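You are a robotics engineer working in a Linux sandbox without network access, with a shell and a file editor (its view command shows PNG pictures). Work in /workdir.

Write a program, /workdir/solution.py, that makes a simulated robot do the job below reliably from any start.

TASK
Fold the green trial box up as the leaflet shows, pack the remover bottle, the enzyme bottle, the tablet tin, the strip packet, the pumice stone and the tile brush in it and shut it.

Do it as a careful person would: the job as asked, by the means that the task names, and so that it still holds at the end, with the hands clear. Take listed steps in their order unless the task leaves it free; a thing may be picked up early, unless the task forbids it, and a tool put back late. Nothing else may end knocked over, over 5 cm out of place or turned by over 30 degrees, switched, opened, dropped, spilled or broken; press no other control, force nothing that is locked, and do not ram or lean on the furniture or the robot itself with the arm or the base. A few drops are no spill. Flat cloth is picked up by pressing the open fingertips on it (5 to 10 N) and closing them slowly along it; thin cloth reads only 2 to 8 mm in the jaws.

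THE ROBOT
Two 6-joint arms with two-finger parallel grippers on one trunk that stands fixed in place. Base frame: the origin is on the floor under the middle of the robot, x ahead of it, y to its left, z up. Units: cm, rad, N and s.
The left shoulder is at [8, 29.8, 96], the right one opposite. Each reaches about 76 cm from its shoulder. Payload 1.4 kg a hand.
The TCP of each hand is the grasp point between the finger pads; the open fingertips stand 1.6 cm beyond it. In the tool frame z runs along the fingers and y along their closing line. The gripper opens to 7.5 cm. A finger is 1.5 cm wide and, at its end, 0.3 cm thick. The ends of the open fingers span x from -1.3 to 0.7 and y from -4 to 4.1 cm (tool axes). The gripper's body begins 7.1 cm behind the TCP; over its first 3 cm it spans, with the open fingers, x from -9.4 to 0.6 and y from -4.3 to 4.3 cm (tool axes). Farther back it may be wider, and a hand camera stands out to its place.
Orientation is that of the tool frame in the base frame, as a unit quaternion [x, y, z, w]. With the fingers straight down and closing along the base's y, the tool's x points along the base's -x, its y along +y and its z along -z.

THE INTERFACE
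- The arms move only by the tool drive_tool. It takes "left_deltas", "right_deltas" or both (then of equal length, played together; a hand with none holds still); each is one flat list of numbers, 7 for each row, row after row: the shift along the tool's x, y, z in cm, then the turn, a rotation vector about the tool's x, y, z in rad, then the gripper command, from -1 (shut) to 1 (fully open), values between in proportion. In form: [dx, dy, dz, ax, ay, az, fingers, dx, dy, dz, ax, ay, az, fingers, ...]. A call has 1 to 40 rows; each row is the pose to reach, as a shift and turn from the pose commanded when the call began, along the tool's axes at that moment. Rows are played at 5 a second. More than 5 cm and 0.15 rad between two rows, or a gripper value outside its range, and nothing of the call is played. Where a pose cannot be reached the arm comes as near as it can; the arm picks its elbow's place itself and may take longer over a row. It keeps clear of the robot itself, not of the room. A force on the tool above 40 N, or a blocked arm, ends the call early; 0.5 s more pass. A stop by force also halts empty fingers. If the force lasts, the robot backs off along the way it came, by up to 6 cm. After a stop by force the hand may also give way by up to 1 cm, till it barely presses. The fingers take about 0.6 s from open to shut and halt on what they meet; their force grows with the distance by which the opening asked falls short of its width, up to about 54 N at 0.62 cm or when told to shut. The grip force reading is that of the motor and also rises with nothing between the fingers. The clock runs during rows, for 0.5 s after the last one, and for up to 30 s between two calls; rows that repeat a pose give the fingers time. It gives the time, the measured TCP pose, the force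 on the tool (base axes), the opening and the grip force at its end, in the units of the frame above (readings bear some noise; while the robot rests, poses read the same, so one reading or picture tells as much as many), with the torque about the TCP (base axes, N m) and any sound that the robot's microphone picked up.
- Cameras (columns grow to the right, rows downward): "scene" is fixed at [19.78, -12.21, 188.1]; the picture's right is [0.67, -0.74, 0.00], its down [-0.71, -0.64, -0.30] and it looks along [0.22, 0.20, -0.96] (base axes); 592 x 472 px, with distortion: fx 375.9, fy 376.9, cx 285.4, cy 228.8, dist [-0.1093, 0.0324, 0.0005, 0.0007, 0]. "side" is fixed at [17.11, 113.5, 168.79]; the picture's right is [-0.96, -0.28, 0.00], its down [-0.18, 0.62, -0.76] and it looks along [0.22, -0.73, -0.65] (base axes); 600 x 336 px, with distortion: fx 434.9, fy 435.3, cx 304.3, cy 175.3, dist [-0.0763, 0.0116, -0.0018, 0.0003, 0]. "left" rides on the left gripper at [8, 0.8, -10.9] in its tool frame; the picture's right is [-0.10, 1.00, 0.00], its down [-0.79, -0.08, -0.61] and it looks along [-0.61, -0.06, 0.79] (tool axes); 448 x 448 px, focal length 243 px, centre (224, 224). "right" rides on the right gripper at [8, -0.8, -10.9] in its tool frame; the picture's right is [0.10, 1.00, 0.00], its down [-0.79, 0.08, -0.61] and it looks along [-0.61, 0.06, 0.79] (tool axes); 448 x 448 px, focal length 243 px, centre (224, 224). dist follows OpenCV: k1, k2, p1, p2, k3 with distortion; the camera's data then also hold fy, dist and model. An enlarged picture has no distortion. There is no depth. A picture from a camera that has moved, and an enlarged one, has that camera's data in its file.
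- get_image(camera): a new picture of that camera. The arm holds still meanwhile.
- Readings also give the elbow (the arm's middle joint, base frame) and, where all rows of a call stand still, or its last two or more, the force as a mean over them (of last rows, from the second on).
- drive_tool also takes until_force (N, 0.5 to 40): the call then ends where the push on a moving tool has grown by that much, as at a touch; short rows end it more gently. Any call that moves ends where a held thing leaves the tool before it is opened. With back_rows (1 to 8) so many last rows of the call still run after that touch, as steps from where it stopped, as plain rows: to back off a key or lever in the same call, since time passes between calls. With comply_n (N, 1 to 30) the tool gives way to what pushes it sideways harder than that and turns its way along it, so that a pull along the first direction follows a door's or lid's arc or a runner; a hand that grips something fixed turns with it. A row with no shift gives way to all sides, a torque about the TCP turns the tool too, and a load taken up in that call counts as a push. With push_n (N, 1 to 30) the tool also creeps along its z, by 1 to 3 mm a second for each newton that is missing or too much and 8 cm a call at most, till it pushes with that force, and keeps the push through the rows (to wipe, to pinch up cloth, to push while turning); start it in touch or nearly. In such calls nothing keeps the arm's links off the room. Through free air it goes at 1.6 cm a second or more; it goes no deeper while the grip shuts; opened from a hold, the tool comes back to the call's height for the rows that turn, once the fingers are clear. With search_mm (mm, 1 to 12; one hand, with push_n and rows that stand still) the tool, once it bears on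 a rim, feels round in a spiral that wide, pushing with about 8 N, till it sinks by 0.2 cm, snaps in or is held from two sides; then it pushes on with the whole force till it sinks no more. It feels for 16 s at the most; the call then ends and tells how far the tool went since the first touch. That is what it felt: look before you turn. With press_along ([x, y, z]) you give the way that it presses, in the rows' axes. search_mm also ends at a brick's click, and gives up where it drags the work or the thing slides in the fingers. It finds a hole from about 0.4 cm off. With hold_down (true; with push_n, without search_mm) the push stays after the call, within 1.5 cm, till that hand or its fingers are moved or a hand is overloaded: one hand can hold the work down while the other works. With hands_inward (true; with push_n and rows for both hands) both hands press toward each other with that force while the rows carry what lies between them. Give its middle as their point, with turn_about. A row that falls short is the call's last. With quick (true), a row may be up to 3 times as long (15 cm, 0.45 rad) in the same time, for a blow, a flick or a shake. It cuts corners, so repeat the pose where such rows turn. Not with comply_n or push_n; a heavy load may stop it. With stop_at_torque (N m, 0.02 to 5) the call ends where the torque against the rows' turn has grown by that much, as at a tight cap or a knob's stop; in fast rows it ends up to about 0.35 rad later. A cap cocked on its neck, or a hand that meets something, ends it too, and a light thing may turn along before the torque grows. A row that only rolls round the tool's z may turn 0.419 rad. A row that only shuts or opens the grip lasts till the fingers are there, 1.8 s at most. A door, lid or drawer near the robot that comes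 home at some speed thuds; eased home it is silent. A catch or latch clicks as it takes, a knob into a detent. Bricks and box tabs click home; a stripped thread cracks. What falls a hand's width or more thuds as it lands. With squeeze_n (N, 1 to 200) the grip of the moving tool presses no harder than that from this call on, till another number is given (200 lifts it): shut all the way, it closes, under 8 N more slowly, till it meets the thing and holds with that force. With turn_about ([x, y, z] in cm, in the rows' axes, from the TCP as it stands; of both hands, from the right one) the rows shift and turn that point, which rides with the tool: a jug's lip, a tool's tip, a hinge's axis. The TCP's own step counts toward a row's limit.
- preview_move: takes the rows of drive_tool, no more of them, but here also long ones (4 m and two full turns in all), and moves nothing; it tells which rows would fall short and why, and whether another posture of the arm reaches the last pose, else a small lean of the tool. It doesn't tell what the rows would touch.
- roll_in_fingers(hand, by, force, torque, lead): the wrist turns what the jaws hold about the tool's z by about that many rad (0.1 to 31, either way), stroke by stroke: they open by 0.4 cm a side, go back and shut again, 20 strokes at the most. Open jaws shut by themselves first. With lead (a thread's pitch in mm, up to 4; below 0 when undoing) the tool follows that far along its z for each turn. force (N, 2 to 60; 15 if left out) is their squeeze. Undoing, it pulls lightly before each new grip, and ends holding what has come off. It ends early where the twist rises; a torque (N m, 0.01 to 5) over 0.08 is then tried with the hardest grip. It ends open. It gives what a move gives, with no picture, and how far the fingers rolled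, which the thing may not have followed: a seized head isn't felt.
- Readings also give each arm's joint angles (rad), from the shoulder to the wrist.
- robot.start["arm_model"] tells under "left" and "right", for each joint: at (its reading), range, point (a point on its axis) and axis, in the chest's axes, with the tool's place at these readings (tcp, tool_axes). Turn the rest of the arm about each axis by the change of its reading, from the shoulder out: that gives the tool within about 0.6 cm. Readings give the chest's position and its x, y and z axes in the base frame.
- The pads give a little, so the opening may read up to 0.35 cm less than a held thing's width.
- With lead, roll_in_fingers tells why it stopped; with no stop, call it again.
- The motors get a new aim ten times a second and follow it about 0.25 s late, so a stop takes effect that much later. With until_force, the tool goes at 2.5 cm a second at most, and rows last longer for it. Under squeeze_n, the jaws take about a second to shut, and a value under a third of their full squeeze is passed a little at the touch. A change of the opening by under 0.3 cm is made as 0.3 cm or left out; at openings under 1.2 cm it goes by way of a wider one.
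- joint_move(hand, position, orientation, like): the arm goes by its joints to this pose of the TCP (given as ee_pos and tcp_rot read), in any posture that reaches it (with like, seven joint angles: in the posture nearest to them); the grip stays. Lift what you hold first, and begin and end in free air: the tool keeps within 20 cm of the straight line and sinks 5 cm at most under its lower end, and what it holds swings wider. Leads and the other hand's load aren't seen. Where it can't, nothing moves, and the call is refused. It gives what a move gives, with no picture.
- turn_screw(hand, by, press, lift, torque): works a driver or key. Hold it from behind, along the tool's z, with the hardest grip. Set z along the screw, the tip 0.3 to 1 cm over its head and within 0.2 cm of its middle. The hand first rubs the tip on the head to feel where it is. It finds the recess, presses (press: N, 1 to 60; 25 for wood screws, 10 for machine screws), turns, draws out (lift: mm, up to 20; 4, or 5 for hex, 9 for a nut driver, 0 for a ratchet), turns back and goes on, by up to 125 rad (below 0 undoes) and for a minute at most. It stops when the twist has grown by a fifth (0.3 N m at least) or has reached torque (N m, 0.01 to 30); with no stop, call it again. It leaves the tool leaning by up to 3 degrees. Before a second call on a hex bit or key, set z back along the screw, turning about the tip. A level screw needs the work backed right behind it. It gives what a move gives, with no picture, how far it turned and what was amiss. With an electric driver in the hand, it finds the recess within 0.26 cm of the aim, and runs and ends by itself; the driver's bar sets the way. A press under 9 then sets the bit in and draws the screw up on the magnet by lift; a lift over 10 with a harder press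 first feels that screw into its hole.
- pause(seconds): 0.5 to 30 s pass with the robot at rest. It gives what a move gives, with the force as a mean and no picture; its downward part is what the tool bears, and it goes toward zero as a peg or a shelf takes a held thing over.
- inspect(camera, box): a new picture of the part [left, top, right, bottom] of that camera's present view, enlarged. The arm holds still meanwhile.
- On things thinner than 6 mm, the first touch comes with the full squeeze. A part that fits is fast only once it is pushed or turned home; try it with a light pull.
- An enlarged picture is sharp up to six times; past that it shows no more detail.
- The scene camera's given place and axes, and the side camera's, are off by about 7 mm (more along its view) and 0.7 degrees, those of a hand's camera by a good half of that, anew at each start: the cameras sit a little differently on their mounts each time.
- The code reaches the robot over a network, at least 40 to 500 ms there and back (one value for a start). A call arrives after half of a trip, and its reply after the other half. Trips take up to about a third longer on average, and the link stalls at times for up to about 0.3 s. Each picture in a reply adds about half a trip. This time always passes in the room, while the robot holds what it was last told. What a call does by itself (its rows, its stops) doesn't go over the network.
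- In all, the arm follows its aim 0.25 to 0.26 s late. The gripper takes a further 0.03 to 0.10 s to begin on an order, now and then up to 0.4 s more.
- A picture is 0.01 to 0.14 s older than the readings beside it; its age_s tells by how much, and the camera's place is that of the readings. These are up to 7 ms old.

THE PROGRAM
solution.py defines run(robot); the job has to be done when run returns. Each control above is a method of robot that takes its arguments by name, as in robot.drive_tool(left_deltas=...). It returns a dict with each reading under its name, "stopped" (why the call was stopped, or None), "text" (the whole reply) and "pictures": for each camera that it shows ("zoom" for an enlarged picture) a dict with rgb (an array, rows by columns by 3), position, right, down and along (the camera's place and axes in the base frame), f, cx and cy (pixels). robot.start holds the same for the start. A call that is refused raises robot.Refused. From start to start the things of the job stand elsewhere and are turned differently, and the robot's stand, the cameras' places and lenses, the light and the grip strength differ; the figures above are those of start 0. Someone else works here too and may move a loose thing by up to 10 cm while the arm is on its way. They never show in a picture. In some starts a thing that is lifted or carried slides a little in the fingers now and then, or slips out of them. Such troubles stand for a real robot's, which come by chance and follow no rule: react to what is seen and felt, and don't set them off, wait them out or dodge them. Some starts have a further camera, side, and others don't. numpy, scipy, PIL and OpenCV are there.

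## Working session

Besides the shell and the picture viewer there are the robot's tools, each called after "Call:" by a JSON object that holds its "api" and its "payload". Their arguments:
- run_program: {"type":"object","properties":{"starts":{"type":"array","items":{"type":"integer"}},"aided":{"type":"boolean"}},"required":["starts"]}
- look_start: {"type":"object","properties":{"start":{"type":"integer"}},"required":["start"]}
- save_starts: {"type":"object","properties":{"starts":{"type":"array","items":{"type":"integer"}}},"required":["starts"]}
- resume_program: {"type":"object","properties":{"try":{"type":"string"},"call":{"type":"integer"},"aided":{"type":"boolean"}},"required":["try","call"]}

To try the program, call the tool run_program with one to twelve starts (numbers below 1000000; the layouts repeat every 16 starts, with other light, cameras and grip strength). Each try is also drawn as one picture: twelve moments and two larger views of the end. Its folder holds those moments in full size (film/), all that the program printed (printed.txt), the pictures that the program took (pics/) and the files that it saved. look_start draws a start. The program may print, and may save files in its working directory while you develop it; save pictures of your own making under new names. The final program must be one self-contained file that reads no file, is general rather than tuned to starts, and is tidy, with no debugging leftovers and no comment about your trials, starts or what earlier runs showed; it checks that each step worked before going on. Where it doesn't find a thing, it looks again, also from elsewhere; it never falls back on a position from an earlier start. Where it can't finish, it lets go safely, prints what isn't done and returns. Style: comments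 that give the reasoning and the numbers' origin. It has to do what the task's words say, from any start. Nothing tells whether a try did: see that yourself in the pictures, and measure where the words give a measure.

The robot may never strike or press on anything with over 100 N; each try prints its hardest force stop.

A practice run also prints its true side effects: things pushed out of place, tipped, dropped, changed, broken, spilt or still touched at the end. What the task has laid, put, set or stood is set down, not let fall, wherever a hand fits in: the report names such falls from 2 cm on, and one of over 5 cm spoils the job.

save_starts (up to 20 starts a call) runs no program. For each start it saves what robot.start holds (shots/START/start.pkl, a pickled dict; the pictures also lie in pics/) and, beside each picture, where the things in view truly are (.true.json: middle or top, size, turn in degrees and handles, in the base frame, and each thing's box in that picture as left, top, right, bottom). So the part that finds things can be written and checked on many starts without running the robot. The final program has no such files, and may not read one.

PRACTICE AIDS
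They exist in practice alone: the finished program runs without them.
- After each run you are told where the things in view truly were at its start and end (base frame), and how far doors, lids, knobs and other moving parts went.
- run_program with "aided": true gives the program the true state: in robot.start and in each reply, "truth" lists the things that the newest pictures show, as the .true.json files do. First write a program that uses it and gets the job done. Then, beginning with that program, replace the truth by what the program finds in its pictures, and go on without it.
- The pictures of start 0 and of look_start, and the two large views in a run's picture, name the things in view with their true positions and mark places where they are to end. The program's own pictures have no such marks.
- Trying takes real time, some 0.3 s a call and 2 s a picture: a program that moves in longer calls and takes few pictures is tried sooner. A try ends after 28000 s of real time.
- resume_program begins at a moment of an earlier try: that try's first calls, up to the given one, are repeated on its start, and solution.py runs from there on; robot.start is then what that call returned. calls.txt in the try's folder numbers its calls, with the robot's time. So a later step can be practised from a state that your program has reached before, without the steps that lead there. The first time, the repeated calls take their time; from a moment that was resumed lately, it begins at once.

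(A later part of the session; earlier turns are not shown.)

Call:
{"api": "run_program", "payload": {"starts": [144,145,146,147,148,149,150,151,152,153,154,155]}}

```text
start 144: the program ran to its end; ended at 1529 s after 495 calls; force stops 1, the hardest at 40 N; side effects: none; picture: runs/071_start144/film.png
truly, at the start (base frame, cm): green trial box middle [41.0, 8.8, 74.1], turned -27.0 degrees; remover bottle middle [63.2, -25.5, 75.1], turned 8.0 degrees; green trial box inside top [41.0, 8.9, 74.3], turned -27.0 degrees; enzyme bottle middle [40.5, -22.9, 75.1], turned 1.0 degrees; tablet tin middle [70.9, -14.8, 75.1], turned -27.0 degrees; strip packet middle [32.8, 47.6, 75.0], turned 59.0 degrees; pumice stone middle [30.7, 33.4, 75.1], turned 21.0 degrees; tile brush middle [71.2, 42.7, 75.1], turned 166.0 degrees; green trial box left back ear middle [35.0, 25.1, 74.1], turned to 0.0 degrees (shut 90.0, open 0.0); green trial box left side middle [29.6, 14.7, 74.1], turned to 0.0 degrees (shut 90.0, open 0.0); green trial box back wall middle [46.4, 19.3, 74.1], turned to -0.0 degrees (shut 90.0, open 0.0); green trial box left lid wing middle [41.3, 35.1, 74.1], turned to 0.0 degrees (shut 90.0, open 0.0); green trial box lid middle [51.6, 29.3, 74.1], turned to 0.0 degrees (shut 90.0, open 0.0); green trial box left front ear middle [24.2, 4.3, 74.1], turned to -0.0 degrees (shut 90.0, open 0.0); green trial box front wall middle [35.5, -1.7, 74.1], turned to -0.0 degrees (shut 90.0, open 0.0); green trial box right back ear middle [57.7, 13.3, 74.1], turned to 0.0 degrees (shut 90.0, open 0.0)
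truly, at the end (base frame, cm): green trial box middle [40.7, -1.9, 74.1], turned 10.0 degrees; remover bottle middle [35.1, -5.4, 75.4], turned 101.0 degrees; enzyme bottle middle [40.5, -4.5, 75.4], turned 100.0 degrees; strip packet middle [35.6, 3.0, 75.3], turned 11.0 degrees; pumice stone middle [46.0, 0.5, 75.4], turned -170.0 degrees; tile brush middle [44.4, 4.9, 75.4], turned 9.0 degrees
truly, parts that move: green trial box left back ear turns from 90 (shut) to 0 (open) degrees: 0 at the start, -40.9 to 147.6 on the way, 90.2 at the end; green trial box left side turns from 90 (shut) to 0 (open) degrees: 0 at the start, 0 to 150 on the way, 89.5 at the end; green trial box back wall turns from 90 (shut) to 0 (open) degrees: -0 at the start, -0.6 to 90.5 on the way, 88.6 at the end; green trial box left lid wing turns from 90 (shut) to 0 (open) degrees: 0 at the start, -1 to 147.5 on the way, 88 at the end; green trial box lid turns from 90 (shut) to 0 (open) degrees: 0 at the start, -2.1 to 93.2 on the way, 93.2 at the end; green trial box left front ear turns from 90 (shut) to 0 (open) degrees: -0 at the start, -41 to 146.8 on the way, 89.6 at the end; green trial box front wall turns from 90 (shut) to 0 (open) degrees: -0 at the start, -0.1 to 90.5 on the way, 89.5 at the end; green trial box right back ear turns from 90 (shut) to 0 (open) degrees: 0 at the start, -45.2 to 152.2 on the way, 90.2 at the end
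Trouble while trying to fold the near side: stopped in row 7 (left hand): the force on the tool passed its limit at 40 N (the readings are from after the stop); the commanded pose is now the measured one
Trouble while trying to fold the far side: stopped in row 7 (right hand): the arm was blocked (hand on something outside); the commanded pose is now the measured one
The box is folded, packed and shut.

start 145: the program ran to its end; ended at 1326 s after 445 calls; force stops 0; side effects: none; picture: runs/071_start145/film.png
truly, at the start (base frame, cm): green trial box middle [38.1, 4.5, 74.1], turned 36.0 degrees; remover bottle middle [39.4, -44.7, 75.1], turned -175.0 degrees; green trial box inside top [38.0, 4.6, 74.3], turned 36.0 degrees; enzyme bottle middle [45.1, -32.1, 75.1], turned 176.0 degrees; tablet tin middle [58.4, -19.7, 75.1], turned 15.0 degrees; strip packet middle [56.0, 28.5, 75.0], turned 0.0 degrees; pumice stone middle [53.2, 46.1, 75.1], turned -109.0 degrees; tile brush middle [59.6, 17.5, 75.1], turned 80.0 degrees; green trial box right lid wing middle [33.8, 30.4, 74.1], turned to 0.0 degrees (shut 90.0, open 0.0); green trial box lid flap middle [18.0, 31.9, 74.1], turned to 0.0 degrees (shut 90.0, open 0.0); green trial box lid middle [24.5, 23.2, 74.1], turned to -0.0 degrees (shut 90.0, open 0.0); green trial box right back ear middle [41.5, 21.6, 74.1], turned to 0.0 degrees (shut 90.0, open 0.0); green trial box left front ear middle [34.7, -12.5, 74.1], turned to -0.0 degrees (shut 90.0, open 0.0); green trial box back wall middle [31.1, 14.1, 74.1], turned to -0.0 degrees (shut 90.0, open 0.0)
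truly, at the end (base frame, cm): green trial box middle [40.5, -1.4, 74.1], turned 10.0 degrees; remover bottle middle [34.9, -4.7, 75.4], turned -81.0 degrees; green trial box inside top [40.4, -1.2, 74.3], turned 10.0 degrees; enzyme bottle middle [40.4, -3.4, 75.4], turned -80.0 degrees; tablet tin middle [46.4, -4.9, 75.4], turned 17.0 degrees; strip packet middle [36.1, 3.3, 75.3], turned 10.0 degrees; pumice stone middle [45.7, 1.1, 75.4], turned -171.0 degrees; tile brush middle [44.4, 5.1, 75.4], turned 8.0 degrees
truly, parts that move: green trial box right lid wing turns from 90 (shut) to 0 (open) degrees: 0 at the start, -0.7 to 152.3 on the way, 90.5 at the end; green trial box lid flap turns from 90 (shut) to 0 (open) degrees: 0 at the start, -18.5 to 123.3 on the way, 86.5 at the end; green trial box lid turns from 90 (shut) to 0 (open) degrees: -0 at the start, -2.3 to 93.3 on the way, 93.3 at the end; green trial box right back ear turns from 90 (shut) to 0 (open) degrees: 0 at the start, -47.7 to 154.8 on the way, 89.5 at the end; green trial box left front ear turns from 90 (shut) to 0 (open) degrees: -0 at the start, -61.2 to 151.4 on the way, 89.6 at the end; green trial box back wall turns from 90 (shut) to 0 (open) degrees: -0 at the start, -0.2 to 90.5 on the way, 87.7 at the end; green trial box left lid wing turns from 90 (shut) to 0 (open) degrees: 0 at the start, -0.3 to 150.3 on the way, 89.3 at the end; green trial box right side turns from 90 (shut) to 0 (open) degrees: 0 at the start, 0 to 150.2 on the way, 90.4 at the end
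Trouble while trying to fold the far side: stopped in row 7 (left hand): the arm was blocked (hand on something outside); the commanded pose is now the measured one
The box is folded, packed and shut.

start 146: the program ran to its end; ended at 1189 s after 438 calls; force stops 0; side effects: none; picture: runs/071_start146/film.png
truly, at the start (base frame, cm): green trial box middle [29.5, -1.6, 74.1], turned 12.0 degrees; remover bottle middle [30.8, -33.1, 75.1], turned -115.0 degrees; green trial box inside top [29.5, -1.4, 74.3], turned 12.0 degrees; enzyme bottle middle [61.3, -38.8, 75.1], turned -172.0 degrees; tablet tin middle [49.5, -27.7, 75.1], turned 4.0 degrees; strip packet middle [38.6, 54.0, 75.0], turned -76.0 degrees; pumice stone middle [42.6, 30.1, 75.1], turned -69.0 degrees; tile brush middle [30.2, 41.7, 75.1], turned -74.0 degrees; green trial box front wall middle [32.0, -13.2, 74.1], turned to -0.0 degrees (shut 90.0, open 0.0); green trial box wall top middle [32.6, -16.1, 74.1], turned to -0.0 degrees (shut 90.0, open 0.0); green trial box inner wall middle [33.2, -19.0, 74.1], turned to -0.0 degrees (shut 90.0, open 0.0); green trial box right front ear middle [44.5, -10.4, 74.1], turned to -0.0 degrees (shut 90.0, open 0.0); green trial box left front ear middle [19.5, -15.8, 74.1], turned to -0.0 degrees (shut 90.0, open 0.0); green trial box right side middle [42.1, 1.1, 74.1], turned to 0.0 degrees (shut 90.0, open 0.0); green trial box left side middle [17.0, -4.3, 74.1], turned to 0.0 degrees (shut 90.0, open 0.0); green trial box back wall middle [27.1, 10.0, 74.1], turned to -0.0 degrees (shut 90.0, open 0.0)
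truly, at the end (base frame, cm): green trial box middle [40.6, -1.2, 74.1], turned 10.0 degrees; remover bottle middle [35.1, -4.6, 75.4], turned -80.0 degrees; green trial box inside top [40.6, -1.0, 74.3], turned 10.0 degrees; enzyme bottle middle [40.4, -3.4, 75.4], turned -80.0 degrees; tablet tin middle [46.7, -4.6, 75.4], turned 4.0 degrees; strip packet middle [36.2, 3.6, 75.3], turned 11.0 degrees; pumice stone middle [45.9, 1.1, 75.4], turned 9.0 degrees; tile brush middle [45.0, 5.1, 75.4], turned 9.0 degrees
truly, parts that move: green trial box front wall turns from 90 (shut) to 0 (open) degrees: -0 at the start, -0.1 to 90.5 on the way, 89.5 at the end; green trial box wall top turns from 90 (shut) to 0 (open) degrees: -0 at the start, -0 to 89.9 on the way, 87 at the end; green trial box inner wall turns from 90 (shut) to 0 (open) degrees: -0 at the start, -1.6 to 101.5 on the way, 92.2 at the end; green trial box right front ear turns from 90 (shut) to 0 (open) degrees: -0 at the start, -31.2 to 153.3 on the way, 89.6 at the end; green trial box left front ear turns from 90 (shut) to 0 (open) degrees: -0 at the start, -71.6 to 154.8 on the way, 89.6 at the end; green trial box right side turns from 90 (shut) to 0 (open) degrees: 0 at the start, 0 to 147.6 on the way, 89.1 at the end; green trial box left side turns from 90 (shut) to 0 (open) degrees: 0 at the start, 0 to 158.8 on the way, 89.6 at the end; green trial box back wall turns from 90 (shut) to 0 (open) degrees: -0 at the start, -0.3 to 90.5 on the way, 88.4 at the end
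The box is folded, packed and shut.

start 147: the program ran to its end; ended at 1107 s after 420 calls; force stops 0; side effects: none; picture: runs/071_start147/film.png
truly, at the start (base frame, cm): green trial box middle [34.7, -4.8, 74.1], turned 27.0 degrees; remover bottle middle [23.4, -30.7, 75.1], turned -3.0 degrees; green trial box inside top [34.6, -4.7, 74.3], turned 27.0 degrees; enzyme bottle middle [37.2, -38.8, 75.1], turned -171.0 degrees; tablet tin middle [58.1, -25.8, 75.1], turned -64.0 degrees; strip packet middle [38.0, 54.8, 75.0], turned -22.0 degrees; pumice stone middle [28.4, 40.9, 75.1], turned -159.0 degrees; tile brush middle [47.1, 38.1, 75.1], turned 56.0 degrees; green trial box left side middle [23.3, -10.7, 74.1], turned to 0.0 degrees (shut 90.0, open 0.0); green trial box front wall middle [40.1, -15.3, 74.1], turned to -0.0 degrees (shut 90.0, open 0.0); green trial box left front ear middle [28.7, -21.2, 74.1], turned to -0.0 degrees (shut 90.0, open 0.0); green trial box wall top middle [41.5, -18.0, 74.1], turned to -0.0 degrees (shut 90.0, open 0.0); green trial box inner wall middle [42.9, -20.6, 74.1], turned to -0.0 degrees (shut 90.0, open 0.0); green trial box back wall middle [29.3, 5.7, 74.1], turned to -0.0 degrees (shut 90.0, open 0.0); green trial box left back ear middle [17.9, -0.3, 74.1], turned to 0.0 degrees (shut 90.0, open 0.0); green trial box right side middle [46.1, 1.1, 74.1], turned to 0.0 degrees (shut 90.0, open 0.0)
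truly, at the end (base frame, cm): green trial box middle [40.7, -0.7, 74.1], turned 10.0 degrees; remover bottle middle [35.4, -4.2, 75.4], turned -80.0 degrees; green trial box inside top [40.7, -0.5, 74.3], turned 10.0 degrees; enzyme bottle middle [40.7, -3.4, 75.4], turned 100.0 degrees; tablet tin middle [47.0, -4.1, 75.4], turned -84.0 degrees; strip packet middle [35.6, 4.0, 75.3], turned 10.0 degrees; pumice stone middle [46.1, 1.2, 75.4], turned -171.0 degrees; tile brush middle [44.5, 5.7, 75.4], turned 10.0 degrees
truly, parts that move: green trial box left side turns from 90 (shut) to 0 (open) degrees: 0 at the start, 0 to 146.7 on the way, 89.5 at the end; green trial box front wall turns from 90 (shut) to 0 (open) degrees: -0 at the start, -0.1 to 90.5 on the way, 89.5 at the end; green trial box left front ear turns from 90 (shut) to 0 (open) degrees: -0 at the start, -27.9 to 147.9 on the way, 89.6 at the end; green trial box wall top turns from 90 (shut) to 0 (open) degrees: -0 at the start, -0 to 85.1 on the way, 84.1 at the end; green trial box inner wall turns from 90 (shut) to 0 (open) degrees: -0 at the start, -1.6 to 104.2 on the way, 95.1 at the end; green trial box back wall turns from 90 (shut) to 0 (open) degrees: -0 at the start, -0.2 to 90.5 on the way, 87.6 at the end; green trial box left back ear turns from 90 (shut) to 0 (open) degrees: 0 at the start, -27.9 to 150.2 on the way, 89.5 at the end; green trial box right side turns from 90 (shut) to 0 (open) degrees: 0 at the start, 0 to 149.5 on the way, 88.9 at the end
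Trouble while trying to fold the near wing: the fingers missed the card
The box is folded, packed and shut.

start 148: the program ran to its end; ended at 1212 s after 452 calls; force stops 0; side effects: none; picture: runs/071_start148/film.png
truly, at the start (base frame, cm): green trial box middle [29.5, 9.7, 74.1], turned -3.0 degrees; remover bottle middle [25.9, -16.3, 75.1], turned -43.0 degrees; green trial box inside top [29.6, 9.8, 74.3], turned -3.0 degrees; enzyme bottle middle [35.2, -28.6, 75.1], turned -17.0 degrees; tablet tin middle [46.0, -23.8, 75.1], turned 109.0 degrees; strip packet middle [23.5, 53.5, 75.0], turned 143.0 degrees; pumice stone middle [53.2, 49.1, 75.1], turned 81.0 degrees; tile brush middle [48.2, 39.6, 75.1], turned -46.0 degrees; green trial box wall top middle [28.9, -5.1, 74.1], turned to -0.0 degrees (shut 90.0, open 0.0); green trial box inner wall middle [28.8, -8.1, 74.1], turned to -0.0 degrees (shut 90.0, open 0.0); green trial box front wall middle [29.0, -2.1, 74.1], turned to -0.0 degrees (shut 90.0, open 0.0); green trial box left front ear middle [16.2, -1.5, 74.1], turned to -0.0 degrees (shut 90.0, open 0.0); green trial box lid flap middle [31.1, 43.6, 74.1], turned to 0.0 degrees (shut 90.0, open 0.0); green trial box right front ear middle [41.8, -2.6, 74.1], turned to -0.0 degrees (shut 90.0, open 0.0); green trial box left side middle [16.7, 10.2, 74.1], turned to 0.0 degrees (shut 90.0, open 0.0); green trial box right side middle [42.3, 9.1, 74.1], turned to 0.0 degrees (shut 90.0, open 0.0)
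truly, at the end (base frame, cm): green trial box middle [40.8, -1.7, 74.1], turned 10.0 degrees; remover bottle middle [35.6, -5.0, 75.4], turned 99.0 degrees; green trial box inside top [40.7, -1.5, 74.3], turned 10.0 degrees; enzyme bottle middle [40.9, -4.3, 75.4], turned 100.0 degrees; tablet tin middle [47.0, -5.1, 75.4], turned 127.0 degrees; strip packet middle [36.1, 3.0, 75.3], turned -169.0 degrees; pumice stone middle [45.7, 0.8, 75.4], turned 10.0 degrees; tile brush middle [44.9, 5.1, 75.4], turned -171.0 degrees
truly, parts that move: green trial box wall top turns from 90 (shut) to 0 (open) degrees: -0 at the start, -0 to 84.7 on the way, 82 at the end; green trial box inner wall turns from 90 (shut) to 0 (open) degrees: -0 at the start, -1.9 to 110.6 on the way, 97.2 at the end; green trial box front wall turns from 90 (shut) to 0 (open) degrees: -0 at the start, -0.1 to 90.5 on the way, 89.5 at the end; green trial box left front ear turns from 90 (shut) to 0 (open) degrees: -0 at the start, -70.9 to 150.5 on the way, 89.6 at the end; green trial box lid flap turns from 90 (shut) to 0 (open) degrees: 0 at the start, -19.5 to 123.1 on the way, 86.3 at the end; green trial box right front ear turns from 90 (shut) to 0 (open) degrees: -0 at the start, -72.1 to 143.6 on the way, 89.6 at the end; green trial box left side turns from 90 (shut) to 0 (open) degrees: 0 at the start, 0 to 158.6 on the way, 89.6 at the end; green trial box right side turns from 90 (shut) to 0 (open) degrees: 0 at the start, 0 to 159 on the way, 88.7 at the end
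The box is folded, packed and shut.

start 149: the program ran to its end; ended at 1121 s after 420 calls; force stops 0; side effects: none; picture: runs/071_start149/film.png
truly, at the start (base frame, cm): green trial box middle [45.1, 10.2, 74.1], turned -12.0 degrees; remover bottle middle [34.0, -32.5, 75.1], turned -116.0 degrees; green trial box inside top [45.1, 10.3, 74.3], turned -12.0 degrees; enzyme bottle middle [62.7, -22.3, 75.1], turned 155.0 degrees; tablet tin middle [49.1, -18.5, 75.1], turned -179.0 degrees; strip packet middle [68.6, 45.9, 75.0], turned -176.0 degrees; pumice stone middle [38.6, 51.9, 75.1], turned 125.0 degrees; tile brush middle [53.8, 59.0, 75.1], turned 64.0 degrees; green trial box left lid wing middle [38.3, 35.5, 74.1], turned to 0.0 degrees (shut 90.0, open 0.0); green trial box lid flap middle [52.0, 43.4, 74.1], turned to 0.0 degrees (shut 90.0, open 0.0); green trial box lid middle [49.8, 32.8, 74.1], turned to 0.0 degrees (shut 90.0, open 0.0); green trial box inner wall middle [41.4, -7.2, 74.1], turned to -0.0 degrees (shut 90.0, open 0.0); green trial box left back ear middle [34.9, 24.3, 74.1], turned to 0.0 degrees (shut 90.0, open 0.0); green trial box wall top middle [42.0, -4.4, 74.1], turned to -0.0 degrees (shut 90.0, open 0.0)
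truly, at the end (base frame, cm): green trial box middle [40.2, -2.0, 74.1], turned 10.0 degrees; remover bottle middle [35.1, -5.5, 75.4], turned 98.0 degrees; green trial box inside top [40.2, -1.8, 74.3], turned 10.0 degrees; enzyme bottle middle [40.0, -3.3, 75.4], turned -83.0 degrees; tablet tin middle [46.2, -5.5, 75.4], turned 180.0 degrees; strip packet middle [34.8, 2.8, 75.3], turned -170.0 degrees; pumice stone middle [45.2, 0.5, 75.4], turned -171.0 degrees; tile brush middle [44.4, 4.7, 75.4], turned 10.0 degrees
truly, parts that move: green trial box left lid wing turns from 90 (shut) to 0 (open) degrees: 0 at the start, -0.3 to 152.5 on the way, 90.7 at the end; green trial box lid flap turns from 90 (shut) to 0 (open) degrees: 0 at the start, -22.2 to 122.6 on the way, 86.6 at the end; green trial box lid turns from 90 (shut) to 0 (open) degrees: 0 at the start, -2.1 to 93.2 on the way, 93.2 at the end; green trial box inner wall turns from 90 (shut) to 0 (open) degrees: -0 at the start, -1.6 to 110.5 on the way, 94.6 at the end; green trial box left back ear turns from 90 (shut) to 0 (open) degrees: 0 at the start, -69.3 to 152.1 on the way, 89.5 at the end; green trial box wall top turns from 90 (shut) to 0 (open) degrees: -0 at the start, -0 to 89.2 on the way, 84.6 at the end; green trial box left side turns from 90 (shut) to 0 (open) degrees: 0 at the start, 0 to 158.2 on the way, 89.9 at the end; green trial box back wall turns from 90 (shut) to 0 (open) degrees: -0 at the start, -0.2 to 90.5 on the way, 87.7 at the end
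The box is folded, packed and shut.

start 150: the program ran to its end; ended at 794 s after 301 calls; force stops 0; side effects: none; picture: runs/071_start150/film.png
truly, at the start (base frame, cm): green trial box middle [29.6, -2.5, 74.1], turned 15.0 degrees; remover bottle middle [23.9, -31.9, 75.1], turned -79.0 degrees; green trial box inside top [29.6, -2.3, 74.3], turned 15.0 degrees; enzyme bottle middle [42.5, -34.0, 75.1], turned -1.0 degrees; tablet tin middle [47.7, -23.8, 75.1], turned 89.0 degrees; strip packet middle [27.1, 53.5, 75.0], turned 70.0 degrees; pumice stone middle [36.7, 36.2, 75.1], turned 140.0 degrees; tile brush middle [58.3, 35.4, 75.1], turned 143.0 degrees; green trial box front wall middle [32.7, -13.9, 74.1], turned to -0.0 degrees (shut 90.0, open 0.0); green trial box left side middle [17.3, -5.9, 74.1], turned to 0.0 degrees (shut 90.0, open 0.0); green trial box left front ear middle [20.4, -17.2, 74.1], turned to -0.0 degrees (shut 90.0, open 0.0); green trial box wall top middle [33.5, -16.8, 74.1], turned to -0.0 degrees (shut 90.0, open 0.0); green trial box inner wall middle [34.3, -19.6, 74.1], turned to -0.0 degrees (shut 90.0, open 0.0); green trial box back wall middle [26.6, 8.9, 74.1], turned to -0.0 degrees (shut 90.0, open 0.0); green trial box left back ear middle [14.2, 5.5, 74.1], turned to 0.0 degrees (shut 90.0, open 0.0); green trial box right side middle [42.0, 0.8, 74.1], turned to 0.0 degrees (shut 90.0, open 0.0)
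truly, at the end (base frame, cm): green trial box middle [37.3, 0.1, 74.2], turned 3.0 degrees; remover bottle middle [26.1, -38.6, 75.1], turned -75.0 degrees; green trial box inside top [37.3, 0.3, 74.3], turned 3.0 degrees; enzyme bottle middle [44.1, -44.7, 75.1], turned -1.0 degrees; tablet tin middle [56.0, -41.4, 75.2], turned 81.0 degrees; strip packet middle [27.1, 53.5, 75.0], turned 70.0 degrees; pumice stone middle [35.1, 45.6, 75.1], turned 140.0 degrees; tile brush middle [58.3, 35.4, 75.1], turned 143.0 degrees; green trial box lid flap middle [35.6, 34.1, 74.2], turned to 0.0 degrees (shut 90.0, open 0.0); green trial box left lid wing middle [24.4, 23.0, 74.2], turned to 0.1 degrees (shut 90.0, open 0.0); green trial box lid middle [36.2, 23.2, 74.1], turned to 0.0 degrees (shut 90.0, open 0.0); green trial box right lid wing middle [47.9, 24.2, 74.2], turned to 0.1 degrees (shut 90.0, open 0.0); green trial box inner wall middle [38.2, -17.6, 74.2], turned to -0.0 degrees (shut 90.0, open 0.0)
truly, parts that move: green trial box front wall turns from 90 (shut) to 0 (open) degrees: -0 at the start, -0.1 to 1.6 on the way, -0 at the end; green trial box left side turns from 90 (shut) to 0 (open) degrees: 0 at the start, 0 to 147.1 on the way, 87.7 at the end; green trial box left front ear turns from 90 (shut) to 0 (open) degrees: -0 at the start, -28.8 to 0.5 on the way, -13.1 at the end; green trial box wall top turns from 90 (shut) to 0 (open) degrees: -0 at the start, -0 to 0.8 on the way, 0.6 at the end; green trial box inner wall turns from 90 (shut) to 0 (open) degrees: -0 at the start, -0 to -0 on the way, -0 at the end; green trial box back wall turns from 90 (shut) to 0 (open) degrees: -0 at the start, -7.5 to 0.2 on the way, -0 at the end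; green trial box left back ear turns from 90 (shut) to 0 (open) degrees: 0 at the start, -28.7 to 31.1 on the way, 14.9 at the end; green trial box right side turns from 90 (shut) to 0 (open) degrees: 0 at the start, 0 to 147.3 on the way, 81.1 at the end
Trouble while trying to put the remover bottle aside: stopped in row 6 (right hand): the held thing left the tool; the commanded pose is now the measured one
Beginning the stage again: couldn't fold the near back ear
Stopped: couldn't fold the near back ear. Not done: fold the ears in, fold the front up, roll the inner wall over, fold the back up, fold the wings and the flap in, pack the things, shut the lid.

start 151: the program ran to its end; ended at 1574 s after 531 calls; force stops 0; side effects: none; picture: runs/071_start151/film.png
truly, at the start (base frame, cm): green trial box middle [31.2, 6.2, 74.1], turned 20.0 degrees; remover bottle middle [28.4, -26.0, 75.1], turned 64.0 degrees; green trial box inside top [31.1, 6.3, 74.3], turned 20.0 degrees; enzyme bottle middle [50.8, -18.3, 75.1], turned 24.0 degrees; tablet tin middle [39.8, -27.6, 75.1], turned 167.0 degrees; strip packet middle [41.6, 48.7, 75.0], turned 140.0 degrees; pumice stone middle [29.8, 58.3, 75.1], turned 81.0 degrees; tile brush middle [43.2, 38.1, 75.1], turned 105.0 degrees; green trial box left front ear middle [23.0, -9.2, 74.1], turned to -0.0 degrees (shut 90.0, open 0.0); green trial box front wall middle [35.1, -5.0, 74.1], turned to -0.0 degrees (shut 90.0, open 0.0); green trial box wall top middle [36.1, -7.8, 74.1], turned to -0.0 degrees (shut 90.0, open 0.0); green trial box left side middle [19.1, 1.9, 74.1], turned to 0.0 degrees (shut 90.0, open 0.0); green trial box inner wall middle [37.1, -10.6, 74.1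], turned to -0.0 degrees (shut 90.0, open 0.0); green trial box lid flap middle [19.8, 38.2, 74.1], turned to 0.0 degrees (shut 90.0, open 0.0); green trial box right front ear middle [47.1, -0.6, 74.1], turned to -0.0 degrees (shut 90.0, open 0.0); green trial box left back ear middle [15.2, 13.0, 74.1], turned to 0.0 degrees (shut 90.0, open 0.0)
truly, at the end (base frame, cm): green trial box middle [40.8, -1.4, 74.1], turned 11.0 degrees; remover bottle middle [35.5, -5.2, 75.4], turned 101.0 degrees; green trial box inside top [40.7, -1.2, 74.3], turned 11.0 degrees; enzyme bottle middle [40.6, -3.8, 75.4], turned 101.0 degrees; tablet tin middle [47.1, -4.8, 75.4], turned 166.0 degrees; strip packet middle [36.3, 3.3, 75.3], turned -169.0 degrees; pumice stone middle [29.8, 58.3, 75.1], turned 81.0 degrees; tile brush middle [53.2, 38.2, 75.1], turned 105.0 degrees; green trial box lid flap middle [35.4, 27.3, 86.4], turned to 69.3 degrees (shut 90.0, open 0.0); green trial box left lid wing middle [27.4, 17.5, 82.4], turned to 89.7 degrees (shut 90.0, open 0.0); green trial box lid middle [36.8, 19.9, 80.4], turned to -1.3 degrees (shut 90.0, open 0.0); green trial box right lid wing middle [46.4, 21.1, 82.4], turned to 90.2 degrees (shut 90.0, open 0.0)
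truly, parts that move: green trial box left front ear turns from 90 (shut) to 0 (open) degrees: -0 at the start, -68.5 to 152.7 on the way, 89.6 at the end; green trial box front wall turns from 90 (shut) to 0 (open) degrees: -0 at the start, -0.1 to 90.5 on the way, 89.5 at the end; green trial box wall top turns from 90 (shut) to 0 (open) degrees: -0 at the start, -0 to 83.6 on the way, 82.8 at the end; green trial box left side turns from 90 (shut) to 0 (open) degrees: 0 at the start, 0 to 157.9 on the way, 89.7 at the end; green trial box inner wall turns from 90 (shut) to 0 (open) degrees: -0 at the start, -1.6 to 101 on the way, 96.4 at the end; green trial box lid flap turns from 90 (shut) to 0 (open) degrees: 0 at the start, -19.8 to 124.2 on the way, 69.3 at the end; green trial box right front ear turns from 90 (shut) to 0 (open) degrees: -0 at the start, -40.1 to 154.6 on the way, 89.6 at the end; green trial box left back ear turns from 90 (shut) to 0 (open) degrees: 0 at the start, -68.5 to 151.8 on the way, 84.7 at the end
Trouble while trying to pack the pumice stone: the hands find no room to take the pumice stone
Trouble while trying to pack the pumice stone: the pumice stone can't be taken
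Trouble while trying to pack the pumice stone: the hands find no room to take the pumice stone
Trouble while trying to pack the pumice stone: the pumice stone can't be taken
Beginning the stage again: couldn't pack the pumice stone
Trouble while trying to pack the pumice stone: the hands find no room to take the pumice stone
Trouble while trying to pack the pumice stone: the pumice stone can't be taken
Trouble while trying to pack the pumice stone: the hands find no room to take the pumice stone
Trouble while trying to pack the pumice stone: the pumice stone can't be taken
Stopped: couldn't pack the pumice stone. Not done: pack the things, shut the lid.

start 152: the program ran to its end; ended at 1216 s after 465 calls; force stops 1, the hardest at 40 N; side effects: none; picture: runs/071_start152/film.png
truly, at the start (base frame, cm): green trial box middle [43.6, 6.9, 74.1], turned 26.0 degrees; remover bottle middle [33.0, -28.1, 75.1], turned 24.0 degrees; green trial box inside top [43.6, 7.1, 74.3], turned 26.0 degrees; enzyme bottle middle [46.8, -31.3, 75.1], turned -119.0 degrees; tablet tin middle [67.8, -33.0, 75.1], turned -31.0 degrees; strip packet middle [67.3, 24.8, 75.0], turned -2.0 degrees; pumice stone middle [51.6, 42.9, 75.1], turned 46.0 degrees; tile brush middle [43.4, 53.3, 75.1], turned -77.0 degrees; green trial box left front ear middle [37.3, -9.3, 74.1], turned to -0.0 degrees (shut 90.0, open 0.0); green trial box left side middle [32.1, 1.3, 74.1], turned to 0.0 degrees (shut 90.0, open 0.0); green trial box lid flap middle [28.8, 37.5, 74.1], turned to 0.0 degrees (shut 90.0, open 0.0); green trial box front wall middle [48.8, -3.7, 74.1], turned to -0.0 degrees (shut 90.0, open 0.0); green trial box wall top middle [50.1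, -6.4, 74.1], turned to -0.0 degrees (shut 90.0, open 0.0); green trial box inner wall middle [51.4, -9.1, 74.1], turned to -0.0 degrees (shut 90.0, open 0.0); green trial box left back ear middle [27.0, 11.9, 74.1], turned to 0.0 degrees (shut 90.0, open 0.0); green trial box right lid wing middle [44.0, 33.2, 74.1], turned to 0.0 degrees (shut 90.0, open 0.0)
truly, at the end (base frame, cm): green trial box middle [40.4, -1.5, 74.1], turned 12.0 degrees; remover bottle middle [35.0, -5.2, 75.4], turned 101.0 degrees; green trial box inside top [40.4, -1.3, 74.3], turned 12.0 degrees; enzyme bottle middle [40.0, -3.5, 75.4], turned -78.0 degrees; tablet tin middle [46.5, -4.7, 75.4], turned 91.0 degrees; strip packet middle [35.3, 3.2, 75.3], turned 12.0 degrees; pumice stone middle [45.6, 1.1, 75.4], turned 11.0 degrees; tile brush middle [44.3, 5.2, 75.4], turned -169.0 degrees
truly, parts that move: green trial box left front ear turns from 90 (shut) to 0 (open) degrees: -0 at the start, -60.7 to 149.9 on the way, 89.6 at the end; green trial box left side turns from 90 (shut) to 0 (open) degrees: 0 at the start, 0 to 157 on the way, 89.5 at the end; green trial box lid flap turns from 90 (shut) to 0 (open) degrees: 0 at the start, -21 to 124.1 on the way, 86.7 at the end; green trial box front wall turns from 90 (shut) to 0 (open) degrees: -0 at the start, -0.1 to 90.6 on the way, 89.5 at the end; green trial box wall top turns from 90 (shut) to 0 (open) degrees: -0 at the start, -0 to 88.6 on the way, 85 at the end; green trial box inner wall turns from 90 (shut) to 0 (open) degrees: -0 at the start, -1.6 to 104 on the way, 94.2 at the end; green trial box left back ear turns from 90 (shut) to 0 (open) degrees: 0 at the start, -36.6 to 148.7 on the way, 89.5 at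 the end; green trial box right lid wing turns from 90 (shut) to 0 (open) degrees: 0 at the start, 0 to 151.9 on the way, 90.1 at the end
Trouble while trying to roll the inner wall over: stopped in row 7 (right hand): the force on the tool passed its limit at 40 N (the readings are from after the stop); the commanded pose is now the measured one
Trouble while trying to fold the near wing: the fingers missed the card
The box is folded, packed and shut.

start 153: the program ran to its end; ended at 1285 s after 465 calls; force stops 1, the hardest at 40 N; side effects: none; picture: runs/071_start153/film.png
truly, at the start (base frame, cm): green trial box middle [40.4, -6.6, 74.1], turned 9.0 degrees; remover bottle middle [33.5, -30.2, 75.1], turned -33.0 degrees; green trial box inside top [40.4, -6.5, 74.3], turned 9.0 degrees; enzyme bottle middle [44.4, -40.0, 75.1], turned 113.0 degrees; tablet tin middle [59.1, -42.0, 75.1], turned -84.0 degrees; strip packet middle [55.1, 31.3, 75.0], turned 145.0 degrees; pumice stone middle [73.4, 25.4, 75.1], turned 34.0 degrees; tile brush middle [62.3, 0.5, 75.1], turned 66.0 degrees; green trial box lid flap middle [34.9, 26.9, 74.1], turned to 0.0 degrees (shut 90.0, open 0.0); green trial box lid middle [36.6, 16.2, 74.1], turned to 0.0 degrees (shut 90.0, open 0.0); green trial box right lid wing middle [48.2, 18.4, 74.1], turned to 0.0 degrees (shut 90.0, open 0.0); green trial box left front ear middle [29.7, -20.3, 74.1], turned to -0.0 degrees (shut 90.0, open 0.0); green trial box left lid wing middle [25.0, 14.6, 74.1], turned to 0.0 degrees (shut 90.0, open 0.0); green trial box inner wall middle [43.3, -24.2, 74.1], turned to -0.0 degrees (shut 90.0, open 0.0); green trial box wall top middle [42.9, -21.3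, 74.1], turned to -0.0 degrees (shut 90.0, open 0.0); green trial box front wall middle [42.4, -18.3, 74.1], turned to -0.0 degrees (shut 90.0, open 0.0)
truly, at the end (base frame, cm): green trial box middle [40.3, -0.9, 74.1], turned 9.0 degrees; remover bottle middle [34.8, -4.1, 75.4], turned 99.0 degrees; green trial box inside top [40.3, -0.7, 74.3], turned 9.0 degrees; enzyme bottle middle [40.2, -3.5, 75.4], turned 100.0 degrees; tablet tin middle [46.2, -4.3, 75.4], turned -63.0 degrees; strip packet middle [36.2, 3.7, 75.3], turned -168.0 degrees; pumice stone middle [77.2, 20.5, 75.1], turned 42.0 degrees; tile brush middle [59.0, 27.2, 75.1], turned 67.0 degrees; green trial box lid flap middle [35.7, 27.4, 87.3], turned to 68.0 degrees (shut 90.0, open 0.0); green trial box left lid wing middle [27.4, 17.9, 82.9], turned to 88.9 degrees (shut 90.0, open 0.0); green trial box lid middle [36.9, 20.2, 80.9], turned to -1.0 degrees (shut 90.0, open 0.0); green trial box right lid wing middle [46.6, 21.1, 82.9], turned to 86.8 degrees (shut 90.0, open 0.0)
truly, parts that move: green trial box lid flap turns from 90 (shut) to 0 (open) degrees: 0 at the start, -19.2 to 122.7 on the way, 68 at the end; green trial box lid turns from 90 (shut) to 0 (open) degrees: 0 at the start, -2.3 to 4.2 on the way, -1 at the end; green trial box right lid wing turns from 90 (shut) to 0 (open) degrees: 0 at the start, -0.4 to 146.6 on the way, 86.8 at the end; green trial box left front ear turns from 90 (shut) to 0 (open) degrees: -0 at the start, -73.9 to 153.3 on the way, 89.6 at the end; green trial box left lid wing turns from 90 (shut) to 0 (open) degrees: 0 at the start, 0 to 149.7 on the way, 88.9 at the end; green trial box inner wall turns from 90 (shut) to 0 (open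) degrees: -0 at the start, -1.6 to 102.8 on the way, 93.3 at the end; green trial box wall top turns from 90 (shut) to 0 (open) degrees: -0 at the start, -0 to 87.6 on the way, 85.9 at the end; green trial box front wall turns from 90 (shut) to 0 (open) degrees: -0 at the start, -0.1 to 90.6 on the way, 89.5 at the end
Trouble while trying to roll the inner wall over: stopped in row 4 (right hand): the force on the tool passed its limit at 40 N (the readings are from after the stop); the commanded pose is now the measured one
Trouble while trying to fold the near wing: the fingers missed the card
Trouble while trying to pack the pumice stone: the left arm can't reach [72.7 24.3 76.8]
Trouble while trying to pack the pumice stone: the pumice stone can't be taken
Trouble while trying to pack the pumice stone: the left arm can't reach [75.9 23.2 77.6]
Trouble while trying to pack the pumice stone: the left arm can't reach [74.8 19.1 79. ]
Beginning the stage again: couldn't pack the pumice stone
Trouble while trying to pack the pumice stone: the hands find no room to take the pumice stone
Trouble while trying to pack the pumice stone: the hands find no room to take the pumice stone
Trouble while trying to pack the pumice stone: the hands find no room to take the pumice stone
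Trouble while trying to pack the pumice stone: the hands find no room to take the pumice stone
Stopped: couldn't pack the pumice stone. Not done: pack the things, shut the lid.

start 154: the program ran to its end; ended at 448 s after 185 calls; force stops 0; side effects: none; picture: runs/071_start154/film.png
truly, at the start (base frame, cm): green trial box middle [35.3, -3.2, 74.1], turned -3.0 degrees; remover bottle middle [20.6, -25.1, 75.1], turned 98.0 degrees; green trial box inside top [35.3, -3.0, 74.3], turned -3.0 degrees; enzyme bottle middle [29.5, -32.4, 75.1], turned 48.0 degrees; tablet tin middle [58.4, -28.1, 75.1], turned 80.0 degrees; strip packet middle [35.9, 50.6, 75.0], turned 174.0 degrees; pumice stone middle [30.2, 43.3, 75.1], turned 57.0 degrees; tile brush middle [49.2, 33.7, 75.1], turned 117.0 degrees; green trial box front wall middle [34.6, -15.0, 74.1], turned to -0.0 degrees (shut 90.0, open 0.0); green trial box wall top middle [34.4, -18.0, 74.1], turned to -0.0 degrees (shut 90.0, open 0.0); green trial box left front ear middle [21.8, -14.2, 74.1], turned to -0.0 degrees (shut 90.0, open 0.0); green trial box inner wall middle [34.2, -20.9, 74.1], turned to -0.0 degrees (shut 90.0, open 0.0); green trial box left side middle [22.5, -2.4, 74.1], turned to 0.0 degrees (shut 90.0, open 0.0); green trial box left lid wing middle [24.9, 21.0, 74.1], turned to 0.0 degrees (shut 90.0, open 0.0); green trial box lid middle [36.6, 19.9, 74.1], turned to 0.0 degrees (shut 90.0, open 0.0); green trial box right front ear middle [47.4, -15.7, 74.1], turned to -0.0 degrees (shut 90.0, open 0.0)
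truly, at the end (base frame, cm): green trial box middle [35.3, -3.2, 74.1], turned -3.0 degrees; remover bottle middle [19.2, -25.3, 75.1], turned 104.0 degrees; green trial box inside top [35.3, -3.0, 74.3], turned -3.0 degrees; enzyme bottle middle [29.5, -32.4, 75.1], turned 48.0 degrees; tablet tin middle [58.4, -28.1, 75.1], turned 80.0 degrees; strip packet middle [35.9, 50.6, 75.0], turned 174.0 degrees; pumice stone middle [30.2, 43.3, 75.1], turned 57.0 degrees; tile brush middle [49.2, 33.7, 75.1], turned 117.0 degrees; green trial box left front ear middle [21.8, -14.2, 74.1], turned to -0.0 degrees (shut 90.0, open 0.0); green trial box inner wall middle [34.2, -20.9, 74.1], turned to -0.0 degrees (shut 90.0, open 0.0); green trial box wall top middle [34.4, -18.0, 74.1], turned to -0.0 degrees (shut 90.0, open 0.0); green trial box front wall middle [34.6, -15.0, 74.1], turned to -0.0 degrees (shut 90.0, open 0.0); green trial box left side middle [22.5, -2.4, 74.1], turned to 0.0 degrees (shut 90.0, open 0.0); green trial box lid flap middle [37.3, 30.7, 74.1], turned to 0.0 degrees (shut 90.0, open 0.0); green trial box right front ear middle [47.4, -15.7, 74.1], turned to -0.0 degrees (shut 90.0, open 0.0); green trial box left lid wing middle [24.9, 21.0, 74.1], turned to 0.0 degrees (shut 90.0, open 0.0)
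truly, parts that move: green trial box front wall turns from 90 (shut) to 0 (open) degrees: -0 at the start, -0 to -0 on the way, -0 at the end; green trial box wall top turns from 90 (shut) to 0 (open) degrees: -0 at the start, -0 to -0 on the way, -0 at the end; green trial box left front ear turns from 90 (shut) to 0 (open) degrees: -0 at the start, -0 to -0 on the way, -0 at the end; green trial box inner wall turns from 90 (shut) to 0 (open) degrees: -0 at the start, -0 to -0 on the way, -0 at the end; green trial box left side turns from 90 (shut) to 0 (open) degrees: 0 at the start, 0 to 0 on the way, 0 at the end; green trial box left lid wing turns from 90 (shut) to 0 (open) degrees: 0 at the start, 0 to 0 on the way, 0 at the end; green trial box lid turns from 90 (shut) to 0 (open) degrees: 0 at the start, 0 to 0 on the way, 0 at the end; green trial box right front ear turns from 90 (shut) to 0 (open) degrees: -0 at the start, -0 to -0 on the way, -0 at the end
Trouble while trying to put the remover bottle aside: the remover bottle can't be taken
Trouble while trying to put the remover bottle aside: the remover bottle can't be taken
Trouble while trying to put the remover bottle aside: a pose was out of reach
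Trouble while trying to put the remover bottle aside: the remover bottle can't be taken
Trouble while trying to put the enzyme bottle aside: drive_tool was refused: row 1 steps farther than a row can; nothing moved
Trouble while trying to put the enzyme bottle aside: drive_tool was refused: row 1 steps farther than a row can; nothing moved
Trouble while trying to put the enzyme bottle aside: drive_tool was refused: row 1 steps farther than a row can; nothing moved
Trouble while trying to put the enzyme bottle aside: drive_tool was refused: row 1 steps farther than a row can; nothing moved
Beginning the stage again: couldn't put the enzyme bottle aside
Trouble while trying to put the remover bottle aside: drive_tool was refused: row 1 steps farther than a row can; nothing moved
Trouble while trying to put the remover bottle aside: drive_tool was refused: row 1 steps farther than a row can; nothing moved
Trouble while trying to put the remover bottle aside: drive_tool was refused: row 1 steps farther than a row can; nothing moved
Trouble while trying to put the remover bottle aside: drive_tool was refused: row 1 steps farther than a row can; nothing moved
Trouble while trying to put the enzyme bottle aside: drive_tool was refused: row 1 steps farther than a row can; nothing moved
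Trouble while trying to put the enzyme bottle aside: drive_tool was refused: row 1 steps farther than a row can; nothing moved
Trouble while trying to put the enzyme bottle aside: drive_tool was refused: row 1 steps farther than a row can; nothing moved
Trouble while trying to put the enzyme bottle aside: drive_tool was refused: row 1 steps farther than a row can; nothing moved
Stopped: couldn't put the enzyme bottle aside. Not done: fold the sides up, fold the ears in, fold the front up, roll the inner wall over, fold the back up, fold the wings and the flap in, pack the things, shut the lid.

start 155: the program ran to its end; ended at 1199 s after 426 calls; force stops 0; side effects: none; picture: runs/071_start155/film.png
truly, at the start (base frame, cm): green trial box middle [52.8, 3.5, 74.1], turned 22.0 degrees; remover bottle middle [36.5, -21.3, 75.1], turned 127.0 degrees; green trial box inside top [52.7, 3.6, 74.3], turned 22.0 degrees; enzyme bottle middle [50.0, -33.0, 75.1], turned 62.0 degrees; tablet tin middle [64.7, -21.1, 75.1], turned 88.0 degrees; strip packet middle [54.2, 55.2, 75.0], turned -159.0 degrees; pumice stone middle [42.2, 53.1, 75.1], turned 152.0 degrees; tile brush middle [64.5, 31.3, 75.1], turned -6.0 degrees; green trial box left lid wing middle [33.0, 20.8, 74.1], turned to 0.0 degrees (shut 90.0, open 0.0); green trial box lid middle [44.0, 24.9, 74.1], turned to 0.0 degrees (shut 90.0, open 0.0); green trial box lid flap middle [40.0, 34.9, 74.1], turned to 0.0 degrees (shut 90.0, open 0.0); green trial box left back ear middle [36.5, 9.5, 74.1], turned to 0.0 degrees (shut 90.0, open 0.0); green trial box back wall middle [48.3, 14.4, 74.1], turned to -0.0 degrees (shut 90.0, open 0.0); green trial box right lid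 wing middle [54.8, 29.7, 74.1], turned to 0.0 degrees (shut 90.0, open 0.0); green trial box left side middle [40.9, -1.4, 74.1], turned to 0.0 degrees (shut 90.0, open 0.0); green trial box right back ear middle [60.2, 19.2, 74.1], turned to 0.0 degrees (shut 90.0, open 0.0)
truly, at the end (base frame, cm): green trial box middle [40.6, -2.1, 74.1], turned 10.0 degrees; remover bottle middle [35.0, -5.6, 75.4], turned -80.0 degrees; enzyme bottle middle [40.4, -4.9, 75.4], turned 99.0 degrees; tablet tin middle [47.1, -5.5, 75.4], turned 35.0 degrees; strip packet middle [35.5, 2.6, 75.3], turned -170.0 degrees; pumice stone middle [46.1, 0.1, 75.4], turned -167.0 degrees; tile brush middle [44.8, 4.2, 75.4], turned 8.0 degrees; green trial box left front ear middle [35.0, -12.1, 76.8], turned to 89.6 degrees (shut 90.0, open 0.0)
truly, parts that move: green trial box left lid wing turns from 90 (shut) to 0 (open) degrees: 0 at the start, -0.1 to 145.1 on the way, 88 at the end; green trial box lid turns from 90 (shut) to 0 (open) degrees: 0 at the start, -5.5 to 92.6 on the way, 92.6 at the end; green trial box lid flap turns from 90 (shut) to 0 (open) degrees: 0 at the start, -20.5 to 123.8 on the way, 87.6 at the end; green trial box left back ear turns from 90 (shut) to 0 (open) degrees: 0 at the start, -74.6 to 147.7 on the way, 91.3 at the end; green trial box back wall turns from 90 (shut) to 0 (open) degrees: -0 at the start, -0.2 to 90.5 on the way, 89.6 at the end; green trial box right lid wing turns from 90 (shut) to 0 (open) degrees: 0 at the start, -0.3 to 151.7 on the way, 90.1 at the end; green trial box left side turns from 90 (shut) to 0 (open) degrees: 0 at the start, 0 to 159.8 on the way, 89.6 at the end; green trial box right back ear turns from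 90 (shut) to 0 (open) degrees: 0 at the start, -60.2 to 156.2 on the way, 91.3 at the end
Trouble while trying to pack the tablet tin: stopped in row 6 (right hand): the held thing left the tool; the commanded pose is now the measured one
The box is folded, packed and shut.
```

```bash
cd /workdir; ls runs/071_start154 runs/071_start154/pics | head -30; sed -n 60,185p runs/071_start154/calls.txt | cut -c1-200 | awk '{print}' | head -130
```

```text
runs/071_start154:
calls.txt
film
film.png
pics
printed.txt
solution.py

runs/071_start154/pics:
000_left.json
000_left.png
000_right.json
000_right.png
000_scene.json
000_scene.png
000_side.json
000_side.png
003_scene.json
003_scene.png
004_side.json
004_side.png
005_zoom.json
005_zoom.png
007_zoom.json
007_zoom.png
008_zoom.json
008_zoom.png
009_zoom.json
009_zoom.png
010_scene.json
60 142.5 s drive_tool
61 142.7 s inspect
62 143.0 s inspect
63 146.6 s inspect
64 174.7 s drive_tool
65 174.9 s get_image
66 176.4 s drive_tool
67 184.3 s drive_tool
68 187.0 s drive_tool
69 189.6 s drive_tool
70 189.8 s get_image
71 191.1 s drive_tool
72 192.0 s drive_tool
73 194.7 s drive_tool
74 197.5 s drive_tool
75 197.6 s get_image
76 199.6 s drive_tool
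77 205.3 s drive_tool
78 207.5 s drive_tool
79 209.8 s drive_tool
80 210.0 s get_image
81 211.9 s drive_tool
82 217.6 s drive_tool
83 219.7 s drive_tool
84 221.7 s drive_tool
85 221.8 s inspect
86 222.2 s get_image
87 229.6 s drive_tool
88 229.7 s get_image
89 231.6 s drive_tool
90 236.8 s drive_tool
91 239.5 s drive_tool
92 242.4 s drive_tool
93 242.6 s get_image
94 244.4 s drive_tool
95 249.6 s drive_tool
96 252.3 s drive_tool
97 255.3 s drive_tool
98 255.5 s get_image
99 257.5 s drive_tool
100 262.9 s drive_tool
101 265.5 s drive_tool
102 268.9 s drive_tool
103 269.0 s get_image
104 270.9 s drive_tool
105 276.4 s drive_tool
106 279.0 s drive_tool
107 281.2 s drive_tool
108 281.4 s inspect
109 281.6 s get_image
110 288.8 s drive_tool
111 290.8 s drive_tool
112 291.0 s inspect
113 297.4 s drive_tool
114 297.6 s get_image
115 299.4 s drive_tool
116 305.1 s drive_tool
117 307.0 s drive_tool
118 310.7 s drive_tool
119 310.8 s get_image
120 312.8 s drive_tool
121 318.1 s drive_tool
122 320.8 s drive_tool
123 324.4 s drive_tool
124 324.6 s get_image
125 326.5 s drive_tool
126 332.0 s drive_tool
127 334.6 s drive_tool
128 338.3 s drive_tool
129 338.5 s get_image
130 340.4 s drive_tool
131 345.9 s drive_tool
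132 348.6 s drive_tool
133 350.4 s inspect
134 350.7 s get_image
135 356.9 s inspect
136 357.2 s get_image
137 363.1 s inspect
138 363.5 s get_image
139 368.9 s inspect
140 369.2 s get_image
141 374.9 s inspect
142 375.2 s get_image
143 396.0 s inspect
144 396.3 s get_image
145 403.9 s inspect
146 404.1 s get_image
147 413.9 s inspect
148 414.2 s get_image
149 423.3 s inspect
150 423.6 s get_image
151 429.0 s inspect
152 429.2 s get_image
153 435.2 s inspect
154 435.5 s get_image
155 440.6 s inspect
156 440.9 s get_image
157 445.7 s inspect
158 445.9 s get_image
```

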